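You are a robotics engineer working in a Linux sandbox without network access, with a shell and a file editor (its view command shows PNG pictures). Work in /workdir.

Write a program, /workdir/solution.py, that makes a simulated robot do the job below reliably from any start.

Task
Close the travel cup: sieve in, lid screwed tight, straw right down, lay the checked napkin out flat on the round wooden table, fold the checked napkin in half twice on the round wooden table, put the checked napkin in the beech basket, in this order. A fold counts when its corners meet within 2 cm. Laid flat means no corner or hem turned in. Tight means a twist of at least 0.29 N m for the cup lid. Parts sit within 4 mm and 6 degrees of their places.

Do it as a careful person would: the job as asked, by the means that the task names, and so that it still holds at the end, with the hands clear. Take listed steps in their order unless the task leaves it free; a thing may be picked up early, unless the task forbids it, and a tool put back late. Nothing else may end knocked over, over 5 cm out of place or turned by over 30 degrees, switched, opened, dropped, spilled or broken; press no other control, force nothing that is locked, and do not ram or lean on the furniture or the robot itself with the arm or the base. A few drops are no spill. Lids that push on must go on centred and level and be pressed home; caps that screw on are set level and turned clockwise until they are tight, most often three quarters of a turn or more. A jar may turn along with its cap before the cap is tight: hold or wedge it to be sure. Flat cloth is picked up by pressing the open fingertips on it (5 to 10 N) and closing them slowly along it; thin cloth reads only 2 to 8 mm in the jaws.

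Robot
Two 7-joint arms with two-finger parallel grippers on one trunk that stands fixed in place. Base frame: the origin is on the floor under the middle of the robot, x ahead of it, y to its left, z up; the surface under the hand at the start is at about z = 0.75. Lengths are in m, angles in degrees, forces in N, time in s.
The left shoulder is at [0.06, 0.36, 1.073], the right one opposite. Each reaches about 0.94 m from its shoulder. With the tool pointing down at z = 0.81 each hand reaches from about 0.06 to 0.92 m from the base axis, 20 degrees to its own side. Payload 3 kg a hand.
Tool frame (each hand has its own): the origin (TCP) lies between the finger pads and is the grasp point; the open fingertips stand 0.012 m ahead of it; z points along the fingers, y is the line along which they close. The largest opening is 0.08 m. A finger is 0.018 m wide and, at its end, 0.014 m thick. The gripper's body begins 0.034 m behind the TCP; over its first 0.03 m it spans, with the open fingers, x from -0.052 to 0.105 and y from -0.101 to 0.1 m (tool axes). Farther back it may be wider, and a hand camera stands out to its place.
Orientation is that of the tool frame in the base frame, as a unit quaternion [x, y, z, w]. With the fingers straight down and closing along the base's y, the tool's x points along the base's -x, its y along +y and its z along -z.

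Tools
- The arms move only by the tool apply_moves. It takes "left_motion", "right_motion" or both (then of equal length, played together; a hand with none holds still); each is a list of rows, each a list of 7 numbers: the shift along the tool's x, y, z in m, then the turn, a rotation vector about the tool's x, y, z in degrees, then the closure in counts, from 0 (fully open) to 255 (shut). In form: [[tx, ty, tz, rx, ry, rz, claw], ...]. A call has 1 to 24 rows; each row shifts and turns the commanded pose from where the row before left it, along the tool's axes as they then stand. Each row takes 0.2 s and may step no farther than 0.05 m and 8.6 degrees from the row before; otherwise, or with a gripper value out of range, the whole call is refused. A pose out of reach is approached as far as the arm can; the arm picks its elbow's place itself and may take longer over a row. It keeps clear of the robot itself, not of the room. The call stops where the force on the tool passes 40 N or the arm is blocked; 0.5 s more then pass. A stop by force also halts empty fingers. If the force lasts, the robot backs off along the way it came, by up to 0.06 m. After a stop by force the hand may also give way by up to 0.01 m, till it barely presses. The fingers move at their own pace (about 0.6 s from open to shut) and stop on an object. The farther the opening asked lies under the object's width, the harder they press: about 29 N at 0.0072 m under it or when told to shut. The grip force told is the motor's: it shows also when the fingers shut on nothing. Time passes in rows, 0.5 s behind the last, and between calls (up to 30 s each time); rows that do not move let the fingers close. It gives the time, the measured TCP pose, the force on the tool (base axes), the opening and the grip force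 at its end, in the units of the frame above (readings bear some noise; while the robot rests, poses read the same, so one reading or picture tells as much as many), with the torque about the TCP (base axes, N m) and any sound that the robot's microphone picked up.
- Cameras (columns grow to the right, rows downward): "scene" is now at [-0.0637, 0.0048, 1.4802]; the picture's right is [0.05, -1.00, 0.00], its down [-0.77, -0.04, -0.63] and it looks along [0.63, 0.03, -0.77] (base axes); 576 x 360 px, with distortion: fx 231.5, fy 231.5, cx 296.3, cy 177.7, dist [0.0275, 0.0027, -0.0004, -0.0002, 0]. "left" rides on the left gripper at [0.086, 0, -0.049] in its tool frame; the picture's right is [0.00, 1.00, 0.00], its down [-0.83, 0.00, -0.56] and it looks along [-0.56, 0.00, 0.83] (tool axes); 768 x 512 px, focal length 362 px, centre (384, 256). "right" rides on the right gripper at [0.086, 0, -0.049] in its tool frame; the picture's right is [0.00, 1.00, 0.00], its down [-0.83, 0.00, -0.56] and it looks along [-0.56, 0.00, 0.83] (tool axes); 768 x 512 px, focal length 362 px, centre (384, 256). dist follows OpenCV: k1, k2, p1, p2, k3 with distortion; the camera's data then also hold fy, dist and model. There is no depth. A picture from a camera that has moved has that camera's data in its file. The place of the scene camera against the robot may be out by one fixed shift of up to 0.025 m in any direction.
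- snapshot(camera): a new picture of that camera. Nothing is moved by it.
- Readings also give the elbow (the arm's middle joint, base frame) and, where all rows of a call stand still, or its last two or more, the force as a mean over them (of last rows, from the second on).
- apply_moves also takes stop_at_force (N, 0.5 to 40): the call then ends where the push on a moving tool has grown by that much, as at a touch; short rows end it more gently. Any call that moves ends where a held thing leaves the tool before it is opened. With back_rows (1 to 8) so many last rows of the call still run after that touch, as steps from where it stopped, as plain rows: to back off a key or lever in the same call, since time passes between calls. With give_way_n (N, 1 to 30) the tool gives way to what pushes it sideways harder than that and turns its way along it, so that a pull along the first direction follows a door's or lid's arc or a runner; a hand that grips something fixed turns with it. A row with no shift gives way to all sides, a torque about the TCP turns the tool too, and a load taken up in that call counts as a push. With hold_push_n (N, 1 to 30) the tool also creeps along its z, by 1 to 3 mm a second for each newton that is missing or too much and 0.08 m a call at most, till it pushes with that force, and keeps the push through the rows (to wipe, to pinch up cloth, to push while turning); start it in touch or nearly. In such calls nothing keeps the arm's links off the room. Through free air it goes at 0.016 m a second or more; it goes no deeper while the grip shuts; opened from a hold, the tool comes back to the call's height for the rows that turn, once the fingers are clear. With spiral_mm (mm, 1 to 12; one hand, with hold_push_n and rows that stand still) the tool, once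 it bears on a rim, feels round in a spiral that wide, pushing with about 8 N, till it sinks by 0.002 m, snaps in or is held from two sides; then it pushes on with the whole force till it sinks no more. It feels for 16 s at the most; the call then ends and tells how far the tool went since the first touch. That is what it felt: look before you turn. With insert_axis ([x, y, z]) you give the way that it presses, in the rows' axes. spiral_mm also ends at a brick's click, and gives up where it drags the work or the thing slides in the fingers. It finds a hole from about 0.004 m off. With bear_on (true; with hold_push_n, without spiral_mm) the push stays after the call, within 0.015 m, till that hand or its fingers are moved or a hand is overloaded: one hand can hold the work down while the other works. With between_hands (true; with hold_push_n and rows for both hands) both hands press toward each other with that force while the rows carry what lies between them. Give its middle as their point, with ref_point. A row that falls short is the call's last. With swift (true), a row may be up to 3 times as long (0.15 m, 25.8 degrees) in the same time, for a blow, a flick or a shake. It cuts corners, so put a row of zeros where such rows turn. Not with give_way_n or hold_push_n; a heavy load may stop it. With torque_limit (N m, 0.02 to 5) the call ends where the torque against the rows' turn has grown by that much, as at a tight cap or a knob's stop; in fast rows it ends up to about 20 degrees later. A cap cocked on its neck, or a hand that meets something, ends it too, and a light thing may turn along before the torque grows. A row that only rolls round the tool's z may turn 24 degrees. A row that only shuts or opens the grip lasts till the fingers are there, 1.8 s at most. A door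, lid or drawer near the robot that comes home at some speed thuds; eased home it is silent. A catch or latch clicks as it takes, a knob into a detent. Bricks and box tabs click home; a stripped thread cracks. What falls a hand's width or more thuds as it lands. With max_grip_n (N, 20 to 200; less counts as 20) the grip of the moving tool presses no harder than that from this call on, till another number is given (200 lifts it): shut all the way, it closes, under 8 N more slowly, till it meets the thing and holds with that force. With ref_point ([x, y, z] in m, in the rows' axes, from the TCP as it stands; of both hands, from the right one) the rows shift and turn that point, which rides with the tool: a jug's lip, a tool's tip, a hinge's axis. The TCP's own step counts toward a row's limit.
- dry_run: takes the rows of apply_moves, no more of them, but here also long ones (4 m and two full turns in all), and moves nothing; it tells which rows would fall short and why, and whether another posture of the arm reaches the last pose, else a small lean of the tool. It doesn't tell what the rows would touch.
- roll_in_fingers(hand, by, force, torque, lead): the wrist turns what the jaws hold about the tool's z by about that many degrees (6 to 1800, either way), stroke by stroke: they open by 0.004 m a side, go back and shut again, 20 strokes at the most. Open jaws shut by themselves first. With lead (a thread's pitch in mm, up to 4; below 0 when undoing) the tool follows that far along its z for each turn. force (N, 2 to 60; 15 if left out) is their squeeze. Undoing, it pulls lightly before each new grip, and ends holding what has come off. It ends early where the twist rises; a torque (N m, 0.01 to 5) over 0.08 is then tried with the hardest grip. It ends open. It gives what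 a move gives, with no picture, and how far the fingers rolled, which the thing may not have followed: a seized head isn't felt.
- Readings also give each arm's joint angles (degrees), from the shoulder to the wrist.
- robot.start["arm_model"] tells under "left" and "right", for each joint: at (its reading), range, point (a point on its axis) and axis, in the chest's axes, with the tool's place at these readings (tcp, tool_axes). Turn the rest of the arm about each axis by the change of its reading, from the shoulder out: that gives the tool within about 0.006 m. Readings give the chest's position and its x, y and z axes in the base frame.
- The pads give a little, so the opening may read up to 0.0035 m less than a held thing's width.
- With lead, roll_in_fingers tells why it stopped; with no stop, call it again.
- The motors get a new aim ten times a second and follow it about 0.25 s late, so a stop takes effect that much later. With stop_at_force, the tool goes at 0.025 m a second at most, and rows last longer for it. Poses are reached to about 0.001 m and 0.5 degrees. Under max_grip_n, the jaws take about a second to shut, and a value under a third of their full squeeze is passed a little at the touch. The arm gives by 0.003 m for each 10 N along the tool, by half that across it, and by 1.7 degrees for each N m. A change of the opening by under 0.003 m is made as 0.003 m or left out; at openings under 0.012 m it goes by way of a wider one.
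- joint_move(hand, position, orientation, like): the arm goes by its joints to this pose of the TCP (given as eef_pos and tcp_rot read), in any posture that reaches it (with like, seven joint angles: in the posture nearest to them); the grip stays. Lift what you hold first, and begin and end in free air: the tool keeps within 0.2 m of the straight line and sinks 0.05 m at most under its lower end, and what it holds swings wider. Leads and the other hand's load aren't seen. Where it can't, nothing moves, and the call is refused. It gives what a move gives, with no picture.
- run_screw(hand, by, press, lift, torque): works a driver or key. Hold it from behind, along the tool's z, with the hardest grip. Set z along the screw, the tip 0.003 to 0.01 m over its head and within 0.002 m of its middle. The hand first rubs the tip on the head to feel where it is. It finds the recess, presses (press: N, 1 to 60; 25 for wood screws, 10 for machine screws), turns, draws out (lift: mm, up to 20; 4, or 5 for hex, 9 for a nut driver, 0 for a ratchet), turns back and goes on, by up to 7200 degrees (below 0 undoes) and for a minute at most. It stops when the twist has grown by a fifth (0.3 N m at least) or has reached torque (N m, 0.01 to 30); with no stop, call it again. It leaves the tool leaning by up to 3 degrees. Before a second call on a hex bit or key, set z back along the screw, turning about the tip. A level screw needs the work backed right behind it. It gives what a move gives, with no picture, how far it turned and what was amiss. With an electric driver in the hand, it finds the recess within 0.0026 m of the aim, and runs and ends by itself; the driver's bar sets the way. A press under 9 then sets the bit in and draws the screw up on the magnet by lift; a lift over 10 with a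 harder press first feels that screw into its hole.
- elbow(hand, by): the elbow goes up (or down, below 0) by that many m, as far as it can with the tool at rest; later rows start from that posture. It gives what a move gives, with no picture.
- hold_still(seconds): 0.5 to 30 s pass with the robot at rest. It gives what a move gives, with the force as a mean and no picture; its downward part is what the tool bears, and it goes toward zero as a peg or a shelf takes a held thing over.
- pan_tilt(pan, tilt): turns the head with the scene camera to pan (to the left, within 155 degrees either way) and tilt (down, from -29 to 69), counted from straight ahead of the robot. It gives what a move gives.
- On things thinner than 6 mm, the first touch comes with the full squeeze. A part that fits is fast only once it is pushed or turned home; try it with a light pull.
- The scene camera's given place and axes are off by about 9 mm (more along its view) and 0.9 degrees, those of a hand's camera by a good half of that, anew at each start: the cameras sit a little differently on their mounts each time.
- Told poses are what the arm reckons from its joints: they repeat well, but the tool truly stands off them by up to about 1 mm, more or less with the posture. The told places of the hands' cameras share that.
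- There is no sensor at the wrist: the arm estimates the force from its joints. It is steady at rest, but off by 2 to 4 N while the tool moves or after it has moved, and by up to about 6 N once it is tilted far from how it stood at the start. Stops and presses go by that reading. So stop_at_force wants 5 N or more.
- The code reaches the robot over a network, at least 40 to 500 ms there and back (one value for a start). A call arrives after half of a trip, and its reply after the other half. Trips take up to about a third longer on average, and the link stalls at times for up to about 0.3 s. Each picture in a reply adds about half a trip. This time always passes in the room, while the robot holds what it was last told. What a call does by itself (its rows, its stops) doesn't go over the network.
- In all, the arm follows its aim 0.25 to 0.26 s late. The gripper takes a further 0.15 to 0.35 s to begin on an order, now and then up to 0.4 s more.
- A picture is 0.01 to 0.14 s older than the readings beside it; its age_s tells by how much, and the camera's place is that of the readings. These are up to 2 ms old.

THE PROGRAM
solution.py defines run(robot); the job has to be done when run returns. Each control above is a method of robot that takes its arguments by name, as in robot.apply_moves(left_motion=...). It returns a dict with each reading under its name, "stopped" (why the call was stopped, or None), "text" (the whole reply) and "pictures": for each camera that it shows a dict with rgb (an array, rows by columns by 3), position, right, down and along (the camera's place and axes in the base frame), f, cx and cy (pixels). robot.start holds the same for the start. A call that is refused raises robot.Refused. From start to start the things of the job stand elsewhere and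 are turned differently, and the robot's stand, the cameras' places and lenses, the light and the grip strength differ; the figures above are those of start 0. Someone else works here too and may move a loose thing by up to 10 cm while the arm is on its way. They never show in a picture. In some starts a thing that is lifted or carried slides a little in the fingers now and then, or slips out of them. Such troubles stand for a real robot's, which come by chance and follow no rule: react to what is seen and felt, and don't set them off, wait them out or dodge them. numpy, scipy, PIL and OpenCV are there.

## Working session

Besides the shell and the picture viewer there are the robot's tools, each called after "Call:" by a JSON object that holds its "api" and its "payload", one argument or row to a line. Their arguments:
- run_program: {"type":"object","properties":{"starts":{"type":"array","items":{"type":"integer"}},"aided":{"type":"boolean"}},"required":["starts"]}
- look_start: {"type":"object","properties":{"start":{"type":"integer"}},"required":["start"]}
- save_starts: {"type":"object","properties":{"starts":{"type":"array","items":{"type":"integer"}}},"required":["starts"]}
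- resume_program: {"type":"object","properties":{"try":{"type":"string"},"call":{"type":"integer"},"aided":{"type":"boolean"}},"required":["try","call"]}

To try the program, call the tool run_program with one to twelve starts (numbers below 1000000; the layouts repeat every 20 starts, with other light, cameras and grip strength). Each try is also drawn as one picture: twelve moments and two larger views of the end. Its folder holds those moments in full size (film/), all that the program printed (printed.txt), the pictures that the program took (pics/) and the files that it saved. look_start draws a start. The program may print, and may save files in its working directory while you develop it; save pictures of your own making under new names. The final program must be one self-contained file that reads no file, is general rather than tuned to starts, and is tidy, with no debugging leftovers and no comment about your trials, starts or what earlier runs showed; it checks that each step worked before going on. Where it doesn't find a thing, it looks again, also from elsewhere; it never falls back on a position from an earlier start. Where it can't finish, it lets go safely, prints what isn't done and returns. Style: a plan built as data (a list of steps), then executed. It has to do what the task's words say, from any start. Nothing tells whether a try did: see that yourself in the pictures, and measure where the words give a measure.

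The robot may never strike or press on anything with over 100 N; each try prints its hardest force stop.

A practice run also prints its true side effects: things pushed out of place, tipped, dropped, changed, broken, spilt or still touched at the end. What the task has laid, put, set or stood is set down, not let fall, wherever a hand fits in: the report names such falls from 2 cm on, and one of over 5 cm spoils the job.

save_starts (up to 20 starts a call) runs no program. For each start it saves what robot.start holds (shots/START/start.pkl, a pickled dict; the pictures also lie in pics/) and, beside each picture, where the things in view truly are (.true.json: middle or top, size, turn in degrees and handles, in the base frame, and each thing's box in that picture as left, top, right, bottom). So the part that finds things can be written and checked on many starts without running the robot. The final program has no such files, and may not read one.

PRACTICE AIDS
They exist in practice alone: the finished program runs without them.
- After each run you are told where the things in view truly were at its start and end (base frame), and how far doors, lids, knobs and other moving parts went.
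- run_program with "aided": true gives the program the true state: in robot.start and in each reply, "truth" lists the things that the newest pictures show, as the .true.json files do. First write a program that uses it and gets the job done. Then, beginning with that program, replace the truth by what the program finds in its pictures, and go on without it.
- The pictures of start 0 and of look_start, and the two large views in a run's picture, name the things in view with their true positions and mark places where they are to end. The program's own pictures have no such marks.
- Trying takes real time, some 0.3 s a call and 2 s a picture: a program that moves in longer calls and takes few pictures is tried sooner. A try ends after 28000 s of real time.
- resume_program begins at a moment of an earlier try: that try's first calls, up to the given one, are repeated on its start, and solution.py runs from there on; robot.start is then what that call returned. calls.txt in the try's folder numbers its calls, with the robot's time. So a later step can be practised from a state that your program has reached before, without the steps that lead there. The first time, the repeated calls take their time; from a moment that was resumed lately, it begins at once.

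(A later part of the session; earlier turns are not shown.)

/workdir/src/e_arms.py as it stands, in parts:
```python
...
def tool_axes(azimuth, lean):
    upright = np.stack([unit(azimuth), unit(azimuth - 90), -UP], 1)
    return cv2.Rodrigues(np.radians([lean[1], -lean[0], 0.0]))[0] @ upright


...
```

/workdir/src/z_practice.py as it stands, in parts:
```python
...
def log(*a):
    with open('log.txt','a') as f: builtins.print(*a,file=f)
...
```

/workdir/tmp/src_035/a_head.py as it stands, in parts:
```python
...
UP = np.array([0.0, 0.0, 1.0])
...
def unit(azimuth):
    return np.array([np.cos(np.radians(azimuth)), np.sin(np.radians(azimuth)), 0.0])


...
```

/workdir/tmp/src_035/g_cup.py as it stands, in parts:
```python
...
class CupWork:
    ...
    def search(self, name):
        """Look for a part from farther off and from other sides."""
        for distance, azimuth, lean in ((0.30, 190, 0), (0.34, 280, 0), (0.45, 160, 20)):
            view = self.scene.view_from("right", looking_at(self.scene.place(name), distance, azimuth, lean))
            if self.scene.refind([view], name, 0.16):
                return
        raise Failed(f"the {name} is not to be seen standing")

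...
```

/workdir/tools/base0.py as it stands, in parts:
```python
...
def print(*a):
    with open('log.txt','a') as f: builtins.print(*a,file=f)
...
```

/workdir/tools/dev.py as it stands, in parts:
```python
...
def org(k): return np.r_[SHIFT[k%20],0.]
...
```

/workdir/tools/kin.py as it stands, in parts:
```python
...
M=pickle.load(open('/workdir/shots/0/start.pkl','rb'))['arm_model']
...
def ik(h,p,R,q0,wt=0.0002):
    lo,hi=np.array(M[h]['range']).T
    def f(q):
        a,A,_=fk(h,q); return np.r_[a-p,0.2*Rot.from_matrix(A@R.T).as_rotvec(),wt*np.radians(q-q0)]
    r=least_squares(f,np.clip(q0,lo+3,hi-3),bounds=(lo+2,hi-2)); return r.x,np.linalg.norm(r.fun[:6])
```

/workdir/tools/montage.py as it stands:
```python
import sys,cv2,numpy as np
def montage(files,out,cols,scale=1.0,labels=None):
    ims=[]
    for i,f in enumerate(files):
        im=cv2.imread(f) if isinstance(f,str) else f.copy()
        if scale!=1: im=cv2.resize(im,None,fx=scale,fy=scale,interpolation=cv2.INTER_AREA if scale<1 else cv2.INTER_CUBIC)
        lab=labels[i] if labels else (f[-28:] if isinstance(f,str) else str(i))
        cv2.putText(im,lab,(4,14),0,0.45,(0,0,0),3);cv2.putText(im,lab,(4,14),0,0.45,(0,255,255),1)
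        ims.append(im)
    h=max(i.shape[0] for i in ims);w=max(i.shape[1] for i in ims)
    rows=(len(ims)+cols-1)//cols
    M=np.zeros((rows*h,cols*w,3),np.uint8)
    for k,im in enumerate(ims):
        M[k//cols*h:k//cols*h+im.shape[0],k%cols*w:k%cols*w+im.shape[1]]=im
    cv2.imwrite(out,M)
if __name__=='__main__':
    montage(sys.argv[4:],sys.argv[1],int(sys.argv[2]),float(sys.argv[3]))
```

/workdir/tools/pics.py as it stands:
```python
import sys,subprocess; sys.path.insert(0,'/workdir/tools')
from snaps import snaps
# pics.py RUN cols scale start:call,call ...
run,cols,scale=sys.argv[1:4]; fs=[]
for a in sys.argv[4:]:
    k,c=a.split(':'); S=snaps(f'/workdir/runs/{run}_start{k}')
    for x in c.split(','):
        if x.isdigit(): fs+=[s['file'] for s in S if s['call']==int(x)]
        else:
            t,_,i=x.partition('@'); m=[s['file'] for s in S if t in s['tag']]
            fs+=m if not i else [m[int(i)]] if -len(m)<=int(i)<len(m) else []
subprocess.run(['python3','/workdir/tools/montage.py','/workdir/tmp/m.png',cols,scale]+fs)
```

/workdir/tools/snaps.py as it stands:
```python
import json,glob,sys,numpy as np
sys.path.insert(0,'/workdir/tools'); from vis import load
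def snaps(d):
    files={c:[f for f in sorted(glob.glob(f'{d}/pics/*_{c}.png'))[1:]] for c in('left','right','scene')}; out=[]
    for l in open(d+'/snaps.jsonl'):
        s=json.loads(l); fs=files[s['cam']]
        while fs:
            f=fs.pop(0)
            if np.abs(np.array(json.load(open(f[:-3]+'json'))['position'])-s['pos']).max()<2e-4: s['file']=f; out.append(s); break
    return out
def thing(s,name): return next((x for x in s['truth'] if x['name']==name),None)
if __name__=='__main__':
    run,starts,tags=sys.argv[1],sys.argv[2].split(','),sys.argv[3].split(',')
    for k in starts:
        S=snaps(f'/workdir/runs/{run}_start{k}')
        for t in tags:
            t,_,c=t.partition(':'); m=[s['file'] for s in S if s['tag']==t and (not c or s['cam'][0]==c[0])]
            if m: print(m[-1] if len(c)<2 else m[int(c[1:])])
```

```bash
cd /workdir; cat tools/kin.py; cat tools/dev.py; cat tools/smoke.py | head -60; cat tools/build.sh
```

```text
import pickle,numpy as np,sys
from scipy.spatial.transform import Rotation as Rot
from scipy.optimize import least_squares
sys.path.insert(0,'/workdir/tools')
from base1 import frame,u
M=pickle.load(open('/workdir/shots/0/start.pkl','rb'))['arm_model']
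def fk(h,q):
    m=M[h]; R=np.eye(3); t=np.zeros(3); pts=[]
    for a,p,ax,x in zip(m['at'],m['point'],m['axis'],q):
        pts.append(R@p+t)
        Q=Rot.from_rotvec(np.array(ax)*(x-a),degrees=True).as_matrix(); t=t+R@(p-Q@p); R=R@Q
    return R@m['tcp']+t+[0,0,1.073],R@np.array(m['tool_axes']).T,np.array(pts)+[0,0,1.073]
def ik(h,p,R,q0,wt=0.0002):
    lo,hi=np.array(M[h]['range']).T
    def f(q):
        a,A,_=fk(h,q); return np.r_[a-p,0.2*Rot.from_matrix(A@R.T).as_rotvec(),wt*np.radians(q-q0)]
    r=least_squares(f,np.clip(q0,lo+3,hi-3),bounds=(lo+2,hi-2)); return r.x,np.linalg.norm(r.fun[:6])
import sys,glob,json,pickle,time; sys.path.insert(0,'/workdir/tools')
import cv2,numpy as np
from vis import load; from snaps import snaps,thing; from montage import montage
for _f in sorted(glob.glob('/workdir/src/[a-y]_*.py')): exec(compile(open(_f).read(),_f,'exec'))
np.set_printoptions(precision=4,suppress=True,linewidth=170)
SHIFT={**dict.fromkeys((0,2,3,6,8,14,16),(0,0)),1:(.05,.1),7:(.05,.1),4:(0,.05),11:(0,.05),5:(.05,-.05),**dict.fromkeys((9,12,13,17,18,19),(.05,.05)),10:(-.1,.1),15:(.1,0)}
def org(k): return np.r_[SHIFT[k%20],0.]
K21=(0,1,2,3,4,5,6,8,9,10,14,15)
def mm(v,n=1): return str(np.round(np.array(v,float)*1000,n).tolist() if n else np.round(np.array(v,float)*1000).astype(int).tolist()).replace(' ','')
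def draw(view,shape,pose,im=None,col=(0,0,255)):
    if im is None: im=view.rgb[:,:,::-1].astype(np.uint8).copy()
    b,_=hull(shape.points,view.pixels(placed(shape.points,pose)),120)
    for p in view.pixels(placed(b,pose)):
        if view.shows(p): im[int(round(p[1])),int(round(p[0]))]=col
    return im
"""smoke test: kinematic fake robot with a flat rendered table; napkin state from the calling step"""
import sys,os,pickle,json,traceback,time; sys.path.insert(0,'/workdir/tools')
import numpy as np,cv2
from fake import Fake; from vis import load; from snaps import snaps
from scipy.spatial.transform import Rotation as Rot
os.makedirs('/workdir/tmp/dry',exist_ok=True); os.chdir('/workdir/tmp/dry'); os.system('rm -f log.txt snaps.jsonl')
G={}; exec(compile(open('/workdir/solution.py').read(),'solution.py','exec'),G)
k=int(sys.argv[1]); O=np.r_[G['SHIFT'][k],0]; S=snaps(f'/workdir/runs/032_start{k}')
mount=pickle.load(open('/workdir/tmp/cal021b.pkl','rb'))
real=lambda cam,tag:[load(s['file']) for s in S if s['cam']==cam and s['tag']==tag]
class F(Fake):
    near={}; rect=None; draped=1e9
    def __init__(s,k):
        super().__init__(k); s.worst=1
    def apply_moves(s,**kw):
        for h in('left','right'):
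            if h+'_motion' in kw:
                p=np.array(s.st[h+'_eef_pos']); R=Rot.from_quat(s.st[h+'_tcp_rot'])
                for r in kw[h+'_motion']:
                    p=p+R.apply(r[:3]); R=R*Rot.from_rotvec(r[3:6],degrees=True); f=R.as_matrix()[:,2]; w=p-0.207*f-G['SHOULDER'][h]
                    sp=min(0.719-np.hypot(w@f,np.linalg.norm(np.cross(w,f))-0.088),np.hypot(w@f,np.linalg.norm(np.cross(w,f))-0.088)-0.21)
                    if sp<0.0: print('\nREACH',h,round(sp,3),np.round(p-O,3),[x.name for x in traceback.extract_stack()[-8:-1]]); break
                    sc=G.get('SC')
                    if sc and 'block' in sc.poses and (step:=[x.name for x in traceback.extract_stack()]) :
                        q=((sc.obstacles()-p)@R.as_matrix())[:,None]; B=G['hand_boxes'](0.08*(1-r[6]/255)); c=np.linalg.norm(np.maximum(np.maximum(B[:,0::2]-q,q-B[:,1::2]),0),axis=2).min()
                        key=h[0]+':'+'<'.join(x for x in step[::-1] if x not in('apply_moves','call','feel','move','go','each','practise','run','<module>','sl','dr','do','execute'))
                        if c<min(0.014,s.near.get(key,(1,))[0]): s.near[key]=(round(float(c),4),G['mm'](p-O))
        return super().apply_moves(**kw)
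    def joint_move(s,**k): return dict(s.st)
    def snapshot(s,camera):
        names=[f.name for f in traceback.extract_stack()]; fr={f.f_code.co_name:f for f,_ in traceback.walk_stack(None)}
        if camera=='scene': return dict(pictures={camera:load(f'/workdir/shots/{k}/pics/000_scene.png')})
        if 'survey' in names: return dict(pictures={camera:s.q[camera].pop(0)})
        if 'flatten' in names and s.st['time']<s.draped: return dict(pictures={camera:real('right','')[0 if 'look' in names else -1]})
        n=G['NW']
        if 'flatten' in names: s.rect=(n.lane(-0.02),.33,.33,0)
        if 'is_flat' in names: s.rect=(n.lane(0),.33,.33,0)
        if 'fold_once' in names: s.rect=(n.lane(-fr['fold_once'].f_locals['back']),.33,.33,0)
        if 'is_folded_once' in names: s.rect=(n.lane(-0.095),.168,.33,0)
        if 'fold_twice' in names and 'look' in names: s.rect=(s.slid,.33,.168,n.fold_azimuth)
        if 'fold_twice' in names and 'look' not in names and 'drag' in fr['fold_twice'].f_locals: s.rect=(s.slid+(0.0825-fr['fold_twice'].f_locals['drag'])*G['unit'](n.fold_azimuth),.165,.165,n.fold_azimuth)
        if n.floor>.75: s.rect=(n.scene.place('basket'),.165,.165,n.fold_azimuth)
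        p=np.array(s.st[camera+'_eef_pos']); R=Rot.from_quat(s.st[camera+'_tcp_rot']).as_matrix()
        c=dict(position=p+R@[0.086,0,-0.049],right=R[:,1],down=R@[-0.827,0,-0.5622],along=R@[-0.5622,0,0.827],f=362.5,cx=384.,cy=256.,rgb=np.zeros((512,768,3)))
        v=G['View'](c,n.scene.mounts[camera]); px=np.stack(np.meshgrid(np.arange(768.),np.arange(512.)),-1); im=np.zeros((512,768,3),np.uint8)+np.uint8([180,115,85])
        P=v.points(px,.751)-s.rect[0]; a=P@G['unit'](s.rect[3])+s.rect[1]/2; b=P@G['unit'](s.rect[3]+90)+s.rect[2]/2; m=(a>0)&(a<s.rect[1])&(b>0)&(b<s.rect[2])
        im[m]=(215,220,205); im[m&(a%.033<.0225)&(b%.033<.0225)]=(85,160,100)
        P=np.abs(v.points(px,.788)-O-(.651,-.656,0)); im[(P[...,0]<.116)&(P[...,1]<.116)&~m]=(200,140,70); c["rgb"]=im; cv2.imwrite("last.png",im[:,:,::-1])
        return dict(pictures={camera:c})
f=F(k); slide=G['NapkinWork'].slide
def sl(self,*a): slide(self,*a); f.slid=G['at'](self.arms.place('right'),.751)
G['NapkinWork'].slide=sl; drape=G['NapkinWork'].drape
def dr(self): drape(self); f.draped=0
G['NapkinWork'].drape=dr
bodies=G['Arms'].bodies; view=G['Scene'].view
def vw(self,hand):
    v=view(self,hand); G['SC']=self
    if 'block' in self.poses:
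        for n,z in(('sieve',.889),('lid',.893),('straw',.948)): self.poses[n][:3]=G['at'](self.place('cup'),z)
    if np.linalg.norm(v.position-self.arms.place(hand)-self.arms.axes(hand)@[0.086,0,-0.049])>0.018: v.fingers=[]
#!/bin/bash
# build.sh [experiment file] : solution.py from src parts (+ practice wrapper and experiment)
cd /workdir
if [ -n "$1" ]; then cat src/[a-y]_*.py src/z_practice.py $1 > solution.py; else cat src/[a-y]_*.py > solution.py; fi
python3 -m py_compile solution.py && wc -l solution.py
```

```bash
cd /workdir; cat > tmp/t5k.py <<'E'
import sys; sys.path.insert(0,'tools')
from dev import *
from kin import fk,ik,M
lo,hi=np.array(M['right']['range']).T
def margin(q): return np.minimum(q-lo,hi-q).min()
for k in (0,1,5,9,10,15):
  for ang,off in ((195,0),(201,0),(208,15),(213,15)):
    row=[]
    for th in (35,50):
        table=np.array([.833,-.381,.75])+org(k); e=ang-180+off; E=unit(e); edge=table+.505*unit(ang)
        f=np.sin(np.radians(th))*E-np.cos(np.radians(th))*UP; u=np.cos(np.radians(th))*E+np.sin(np.radians(th))*UP
        for q0 in ([-10,44,-45,136,89,80,-80],[-85,40,55,145,-80,40,60]):
            out=[]
            for o,h in ((.045,-.045),(.007,-.045),(.012,.002)):
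                p=edge-o*E+h*UP-.012*f+.04*u; q,r=ik('right',p,tool_axes(e+90,th*E),np.array(q0,float)); out.append((r,margin(q)))
            out=np.array(out); row.append(f"th{th} r{out[:,0].max()*1000:.0f} m{out[:,1].min():.0f} {np.round(q).astype(int).tolist()}".replace(', ',','))
    print(k,ang,' | '.join(row))
E
python3 tmp/t5k.py
```

```text
0 195 th35 r0 m13 [10,13,-37,161,123,35,-70] | th35 r9 m2 [-98,39,42,172,-19,-31,28] | th50 r0 m8 [3,15,-41,166,121,56,-80] | th50 r0 m2 [-116,54,38,171,-37,-31,19]
0 201 th35 r0 m19 [9,19,-43,155,108,42,-65] | th35 r0 m7 [-98,37,32,159,-61,-19,57] | th50 r0 m17 [1,22,-46,157,109,61,-75] | th50 r0 m12 [-123,58,40,152,-90,-12,64]
0 208 th35 r0 m31 [9,32,-52,143,86,59,-67] | th35 r0 m29 [-131,67,61,145,-62,29,29] | th50 r0 m34 [-3,34,-49,140,86,76,-74] | th50 r30 m2 [-141,81,62,143,-54,36,15]
0 213 th35 r0 m40 [6,38,-52,134,82,66,-67] | th35 r0 m25 [-128,71,64,137,-56,38,21] | th50 r0 m44 [-7,40,-48,130,82,81,-72] | th50 r54 m2 [-135,84,65,134,-49,45,9]
1 195 th35 r0 m14 [20,13,-25,158,144,29,-72] | th35 r0 m2 [-131,88,54,162,-139,45,117] | th50 r0 m8 [12,12,-26,166,146,50,-82] | th50 r0 m2 [-144,95,41,161,-151,31,106]
1 201 th35 r0 m19 [16,16,-30,155,126,32,-65] | th35 r0 m10 [-124,77,58,154,-126,30,109] | th50 r0 m14 [9,16,-33,160,128,52,-77] | th50 r10 m2 [-110,66,56,169,0,-31,-7]
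1 208 th35 r0 m27 [15,24,-40,147,95,46,-62] | th35 r0 m26 [-112,60,55,148,-74,14,53] | th50 r0 m27 [6,26,-41,147,97,64,-72] | th50 r0 m19 [-126,77,56,149,-67,19,33]
1 213 th35 r0 m34 [14,30,-45,140,88,54,-61] | th35 r0 m29 [-115,67,60,142,-65,25,39] | th50 r0 m35 [4,32,-43,139,90,70,-70] | th50 r0 m14 [-126,82,61,141,-58,30,23]
5 195 th35 r0 m23 [10,21,-40,151,114,39,-60] | th35 r0 m3 [-87,36,31,158,-43,-25,54] | th50 r0 m19 [3,22,-42,155,118,57,-72] | th50 r0 m3 [-139,81,51,148,-117,12,86]
5 201 th35 r0 m29 [9,28,-46,145,103,47,-57] | th35 r0 m15 [-113,52,48,144,-78,1,70] | th50 r0 m27 [0,29,-45,147,107,64,-68] | th50 r0 m5 [-129,71,51,146,-74,4,49]
5 208 th35 r0 m43 [5,40,-51,131,85,64,-61] | th35 r0 m24 [-123,72,63,133,-57,35,27] | th50 r0 m46 [-7,41,-47,128,87,79,-68] | th50 r0 m11 [-132,85,65,131,-50,40,15]
5 213 th35 r0 m46 [0,46,-50,121,81,70,-61] | th35 r0 m21 [-119,75,66,124,-53,43,19] | th50 r0 m45 [-11,47,-46,117,83,84,-66] | th50 r0 m9 [-126,87,68,121,-46,49,9]
9 195 th35 r0 m16 [16,15,-30,157,133,31,-68] | th35 r0 m3 [-129,78,57,158,-133,34,116] | th50 r0 m11 [9,14,-32,163,135,51,-79] | th50 r23 m2 [-144,91,45,157,-140,26,99]
9 201 th35 r0 m22 [13,19,-35,152,117,36,-62] | th35 r0 m17 [-124,71,57,150,-117,23,102] | th50 r0 m17 [6,19,-38,157,120,55,-74] | th50 r0 m9 [-135,83,50,150,-120,15,87]
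9 208 th35 r0 m31 [13,29,-46,143,90,52,-62] | th35 r0 m30 [-118,65,59,144,-67,22,42] | th50 r0 m32 [3,31,-44,142,93,69,-70] | th50 r0 m16 [-130,81,60,144,-60,27,25]
9 213 th35 r0 m40 [11,35,-48,134,85,60,-61] | th35 r0 m26 [-118,70,63,137,-60,32,31] | th50 r0 m42 [-1,37,-45,132,87,75,-69] | th50 r0 m12 [-127,84,64,135,-53,37,18]
10 195 th35 r2 m2 [-123,34,64,172,162,15,-152] | th35 r7 m2 [-148,57,39,172,-156,16,117] | th50 r0 m2 [-145,52,56,172,140,8,-161] | th50 r27 m2 [-161,65,21,169,-151,5,84]
10 201 th35 r0 m2 [-107,12,68,172,125,24,-96] | th35 r19 m2 [-153,60,43,170,-129,18,85] | th50 r0 m2 [-139,40,71,172,107,13,-112] | th50 r8 m2 [-113,48,12,172,-82,-31,36]
10 208 th35 r0 m9 [6,11,-46,165,89,43,-78] | th35 r0 m7 [-143,53,53,167,-73,17,29] | th50 r0 m12 [2,21,-54,162,85,67,-86] | th50 r0 m2 [-107,49,28,141,-142,-31,106]
10 213 th35 r0 m16 [11,20,-53,158,83,52,-77] | th35 r0 m14 [-143,60,59,160,-65,28,22] | th50 r0 m20 [1,28,-54,154,81,73,-84] | th50 r20 m2 [-107,52,34,133,-152,-31,117]
15 195 th35 r0 m25 [15,21,-34,148,122,33,-57] | th35 r0 m6 [-121,76,60,147,-123,29,113] | th50 r0 m21 [8,21,-35,153,129,52,-71] | th50 r0 m2 [-134,92,53,147,-131,23,100]
15 201 th35 r0 m32 [13,27,-39,142,109,40,-53] | th35 r0 m22 [-112,65,56,140,-103,14,96] | th50 r0 m28 [5,26,-39,146,115,57,-66] | th50 r0 m11 [-98,54,39,147,-62,-22,57]
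15 208 th35 r0 m44 [10,37,-46,130,88,59,-56] | th35 r0 m25 [-113,71,62,133,-61,29,37] | th50 r0 m45 [-1,38,-43,129,92,73,-64] | th50 r0 m11 [-123,85,64,132,-55,32,23]
15 213 th35 r0 m48 [6,44,-47,121,84,65,-56] | th35 r0 m21 [-111,75,65,124,-55,38,27] | th50 r0 m47 [-5,44,-43,119,87,79,-63] | th50 r0 m8 [-119,88,67,122,-49,42,15]
```

```bash
cd /workdir; awk '/STEP fold the napkin once/{f=1} /STEP fold the napkin twice/{f=0} f' runs/037_start0/log.txt | sed -E 's/q\[[^]]*\]//g; s/<_run_code//g; s/<_run_module_as_main//' | cut -c1-170; python3 tools/pics.py 037 5 0.5 '0:both<tent,is_folded_once' '2:both<tent,is_folded_once'
```

```text
STEP fold the napkin once 69
#70 t143 travel<land<take_up r[548,-523,834] F[1,-1,0] T0.1 w0.0598 g0  
#71 t146 travel<land<take_up l[554,-215,835] F[0,1,1] T0.0 w0.0591 g0  
#72 t148 land<take_up<fold_once l[554,-215,767] F[1,1,0] T0.13 w0.0591 g0  r[549,-524,766] F[-2,-1,0] T0.19 w0.0598 g0  
#73 t149 land<take_up<fold_once l[555,-215,764] F[1,3,9] T0.11 w0.0591 g0  r[549,-524,764] F[0,1,7] T0.18 w0.0598 g0  
#74 t153 take_up<fold_once l[555,-216,764] F[1,0,13] T0.01 w0.0023 g17  r[550,-524,764] F[0,-1,12] T-0.01 w0.006 g15  
#75 t154 take_up<fold_once l[554,-215,773] F[0,1,0] T-0.01 w0.0021 g29  r[548,-523,776] F[0,-1,1] T-0.12 w0.0023 g29  
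#76 t157 tent<fold_once l[581,-214,942] F[0,1,0] T0.02 w0.0021 g30  r[581,-522,941] F[0,0,1] T-0.03 w0.0023 g30  
#77 t158 fold_once l[581,-214,942] F[0,1,0] T0.03 w0.0021 g29  r[581,-522,941] F[0,0,0] T-0.03 w0.0023 g29  
#78 PIC left both<tent<fold_once [[597,-210,779],[608,-533,803],[587,-536,778],[587,-206,785]] 0.11 0.947
#79 PIC right both<tent<fold_once [[599,-210,779],[608,-534,803],[591,-536,779],[590,-206,785]] 0.11 0.947
#80 t160 tent<fold_once l[545,-214,885] F[1,0,1] T0.15 w0.0021 g29  r[545,-523,885] F[0,-1,-1] T-0.01 w0.0023 g29  
#81 PIC left both<tent<fold_once [[597,-212,751],[567,-540,754],[590,-535,755],[570,-203,755]] 0.18 0.891
#82 PIC right both<tent<fold_once [[597,-212,751],[567,-540,754],[590,-535,755],[570,-203,755]] 0.18 0.89
#83 t164 tent<fold_once l[394,-214,772] F[1,1,0] T-0.04 w0.0021 g29  r[394,-521,772] F[0,-1,3] T0.07 w0.0025 g29  
#84 t166 fold_once l[361,-214,800] F[0,1,0] T0.09 w0.0306 g0  r[362,-521,799] F[0,-1,0] T-0.08 w0.0299 g0  
#85 t168 lift_off<fold_once l[334,-186,940] F[1,0,0] T-0.22 w0.0306 g0  r[334,-550,939] F[-1,0,0] T-0.11 w0.0299 g0  
#86 t171 travel<keep_left_clear<look l[400,43,1000] F[1,0,0] T0.18 w0.0796 g0  
#87 t176 travel<look<is_folded_once r[548,-367,1010] F[-2,-3,0] T-0.16 w0.0798 g0  
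#88 PIC right look<is_folded_once [[542,-207,751],[519,-540,752],[538,-539,757],[534,-204,751]] 0.49 0.767
SAY F1 [[-8,3],[19,1]]
```

View /workdir/tmp/m.png

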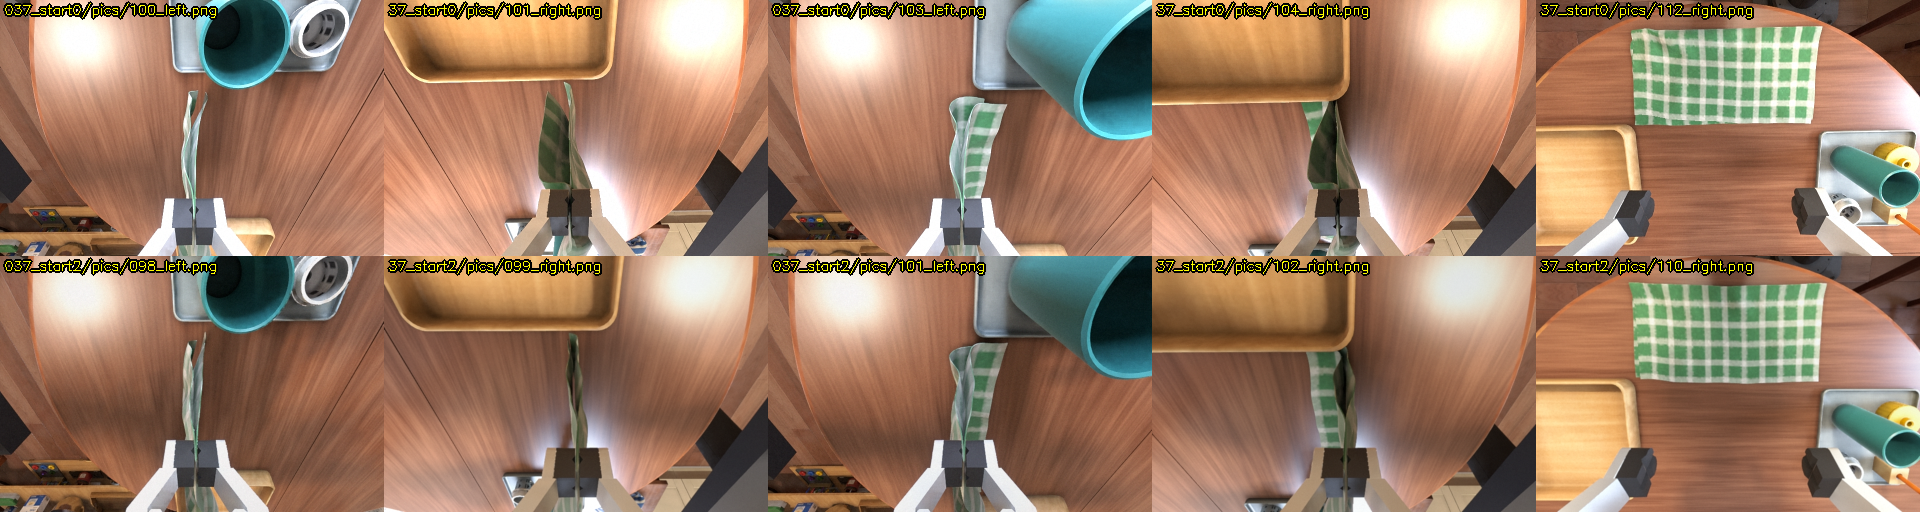

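```bash
cd /workdir; python3 - <<'E'
import sys,re; sys.path.insert(0,'tools')
from snaps import snaps,thing
import numpy as np
for k in (0,1,2,3,4,5,6,8,9,10,14,15):
    S=[s for s in snaps(f'/workdir/runs/037_start{k}') if 'both<tent' in s['tag']]
    T=np.array(thing(S[0],'checked napkin')['own_corners']); z=S[0]['right_eef_pos'][2]
    L=[l for l in open(f'runs/037_start{k}/log.txt') if re.search(r' take_up<fold_once',l)]
    print(k,np.round((T[:,2]-z)*1000).astype(int),[re.findall(r'w0\.\d+ g\d+',l) for l in L])
E
python3 - <<'E'
import sys; sys.path.insert(0,'/workdir/tools')
from snaps import snaps
import cv2,numpy as np
T=[]
for k in (0,2,3,5):
    S=[s for s in snaps(f'/workdir/runs/037_start{k}') if 'both<tent' in s['tag']][:2]
    T+=[cv2.resize(cv2.imread(s['file'])[330:512,294:474],None,fx=2.3,fy=2.3,interpolation=cv2.INTER_CUBIC) for s in S]
cv2.imwrite('/workdir/tmp/m.png',np.vstack([np.hstack(T[:4]),np.hstack(T[4:])]))
E
```

```text
0 [-162 -138 -163 -156] [['w0.0023 g17', 'w0.006 g15'], ['w0.0021 g29', 'w0.0023 g29']]
1 [-161 -164 -160 -162] [['w0.0022 g18', 'w0.0022 g18'], ['w0.0022 g30', 'w0.0018 g31']]
2 [-164 -163 -162 -159] [['w0.0022 g20', 'w0.0022 g20'], ['w0.0022 g19', 'w0.0022 g21']]
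3 [-164 -165 -164 -160] [['w0.0023 g21', 'w0.0023 g21'], ['w0.0021 g35', 'w0.0021 g35']]
4 [-164 -165 -163 -159] [['w0.0021 g23', 'w0.0021 g22'], ['w0.0021 g23', 'w0.0021 g23']]
5 [-157 -161 -162 -155] [['w0.002 g22', 'w0.002 g23'], ['w0.002 g43', 'w0.0017 g43']]
6 [-163 -164 -161 -158] [['w0.0046 g5', 'w0.0064 g5'], ['w0.0022 g22', 'w0.0021 g22']]
8 [-162 -164 -162 -158] [['w0.0051 g4', 'w0.0051 g3'], ['w0.0021 g22', 'w0.0021 g22']]
9 [-163 -164 -160 -158] [['w0.0022 g19', 'w0.0022 g23'], ['w0.0019 g37', 'w0.0022 g23']]
10 [-164 -165 -162 -158] [['w0.0021 g20', 'w0.0021 g19'], ['w0.0021 g33', 'w0.0021 g18']]
14 [-163 -163 -162 -157] [['w0.0022 g17', 'w0.0022 g16'], ['w0.0022 g28', 'w0.0022 g28']]
15 [-158 -164 -162 -157] [['w0.0022 g22', 'w0.0022 g22'], ['w0.0022 g36', 'w0.0022 g36']]
```

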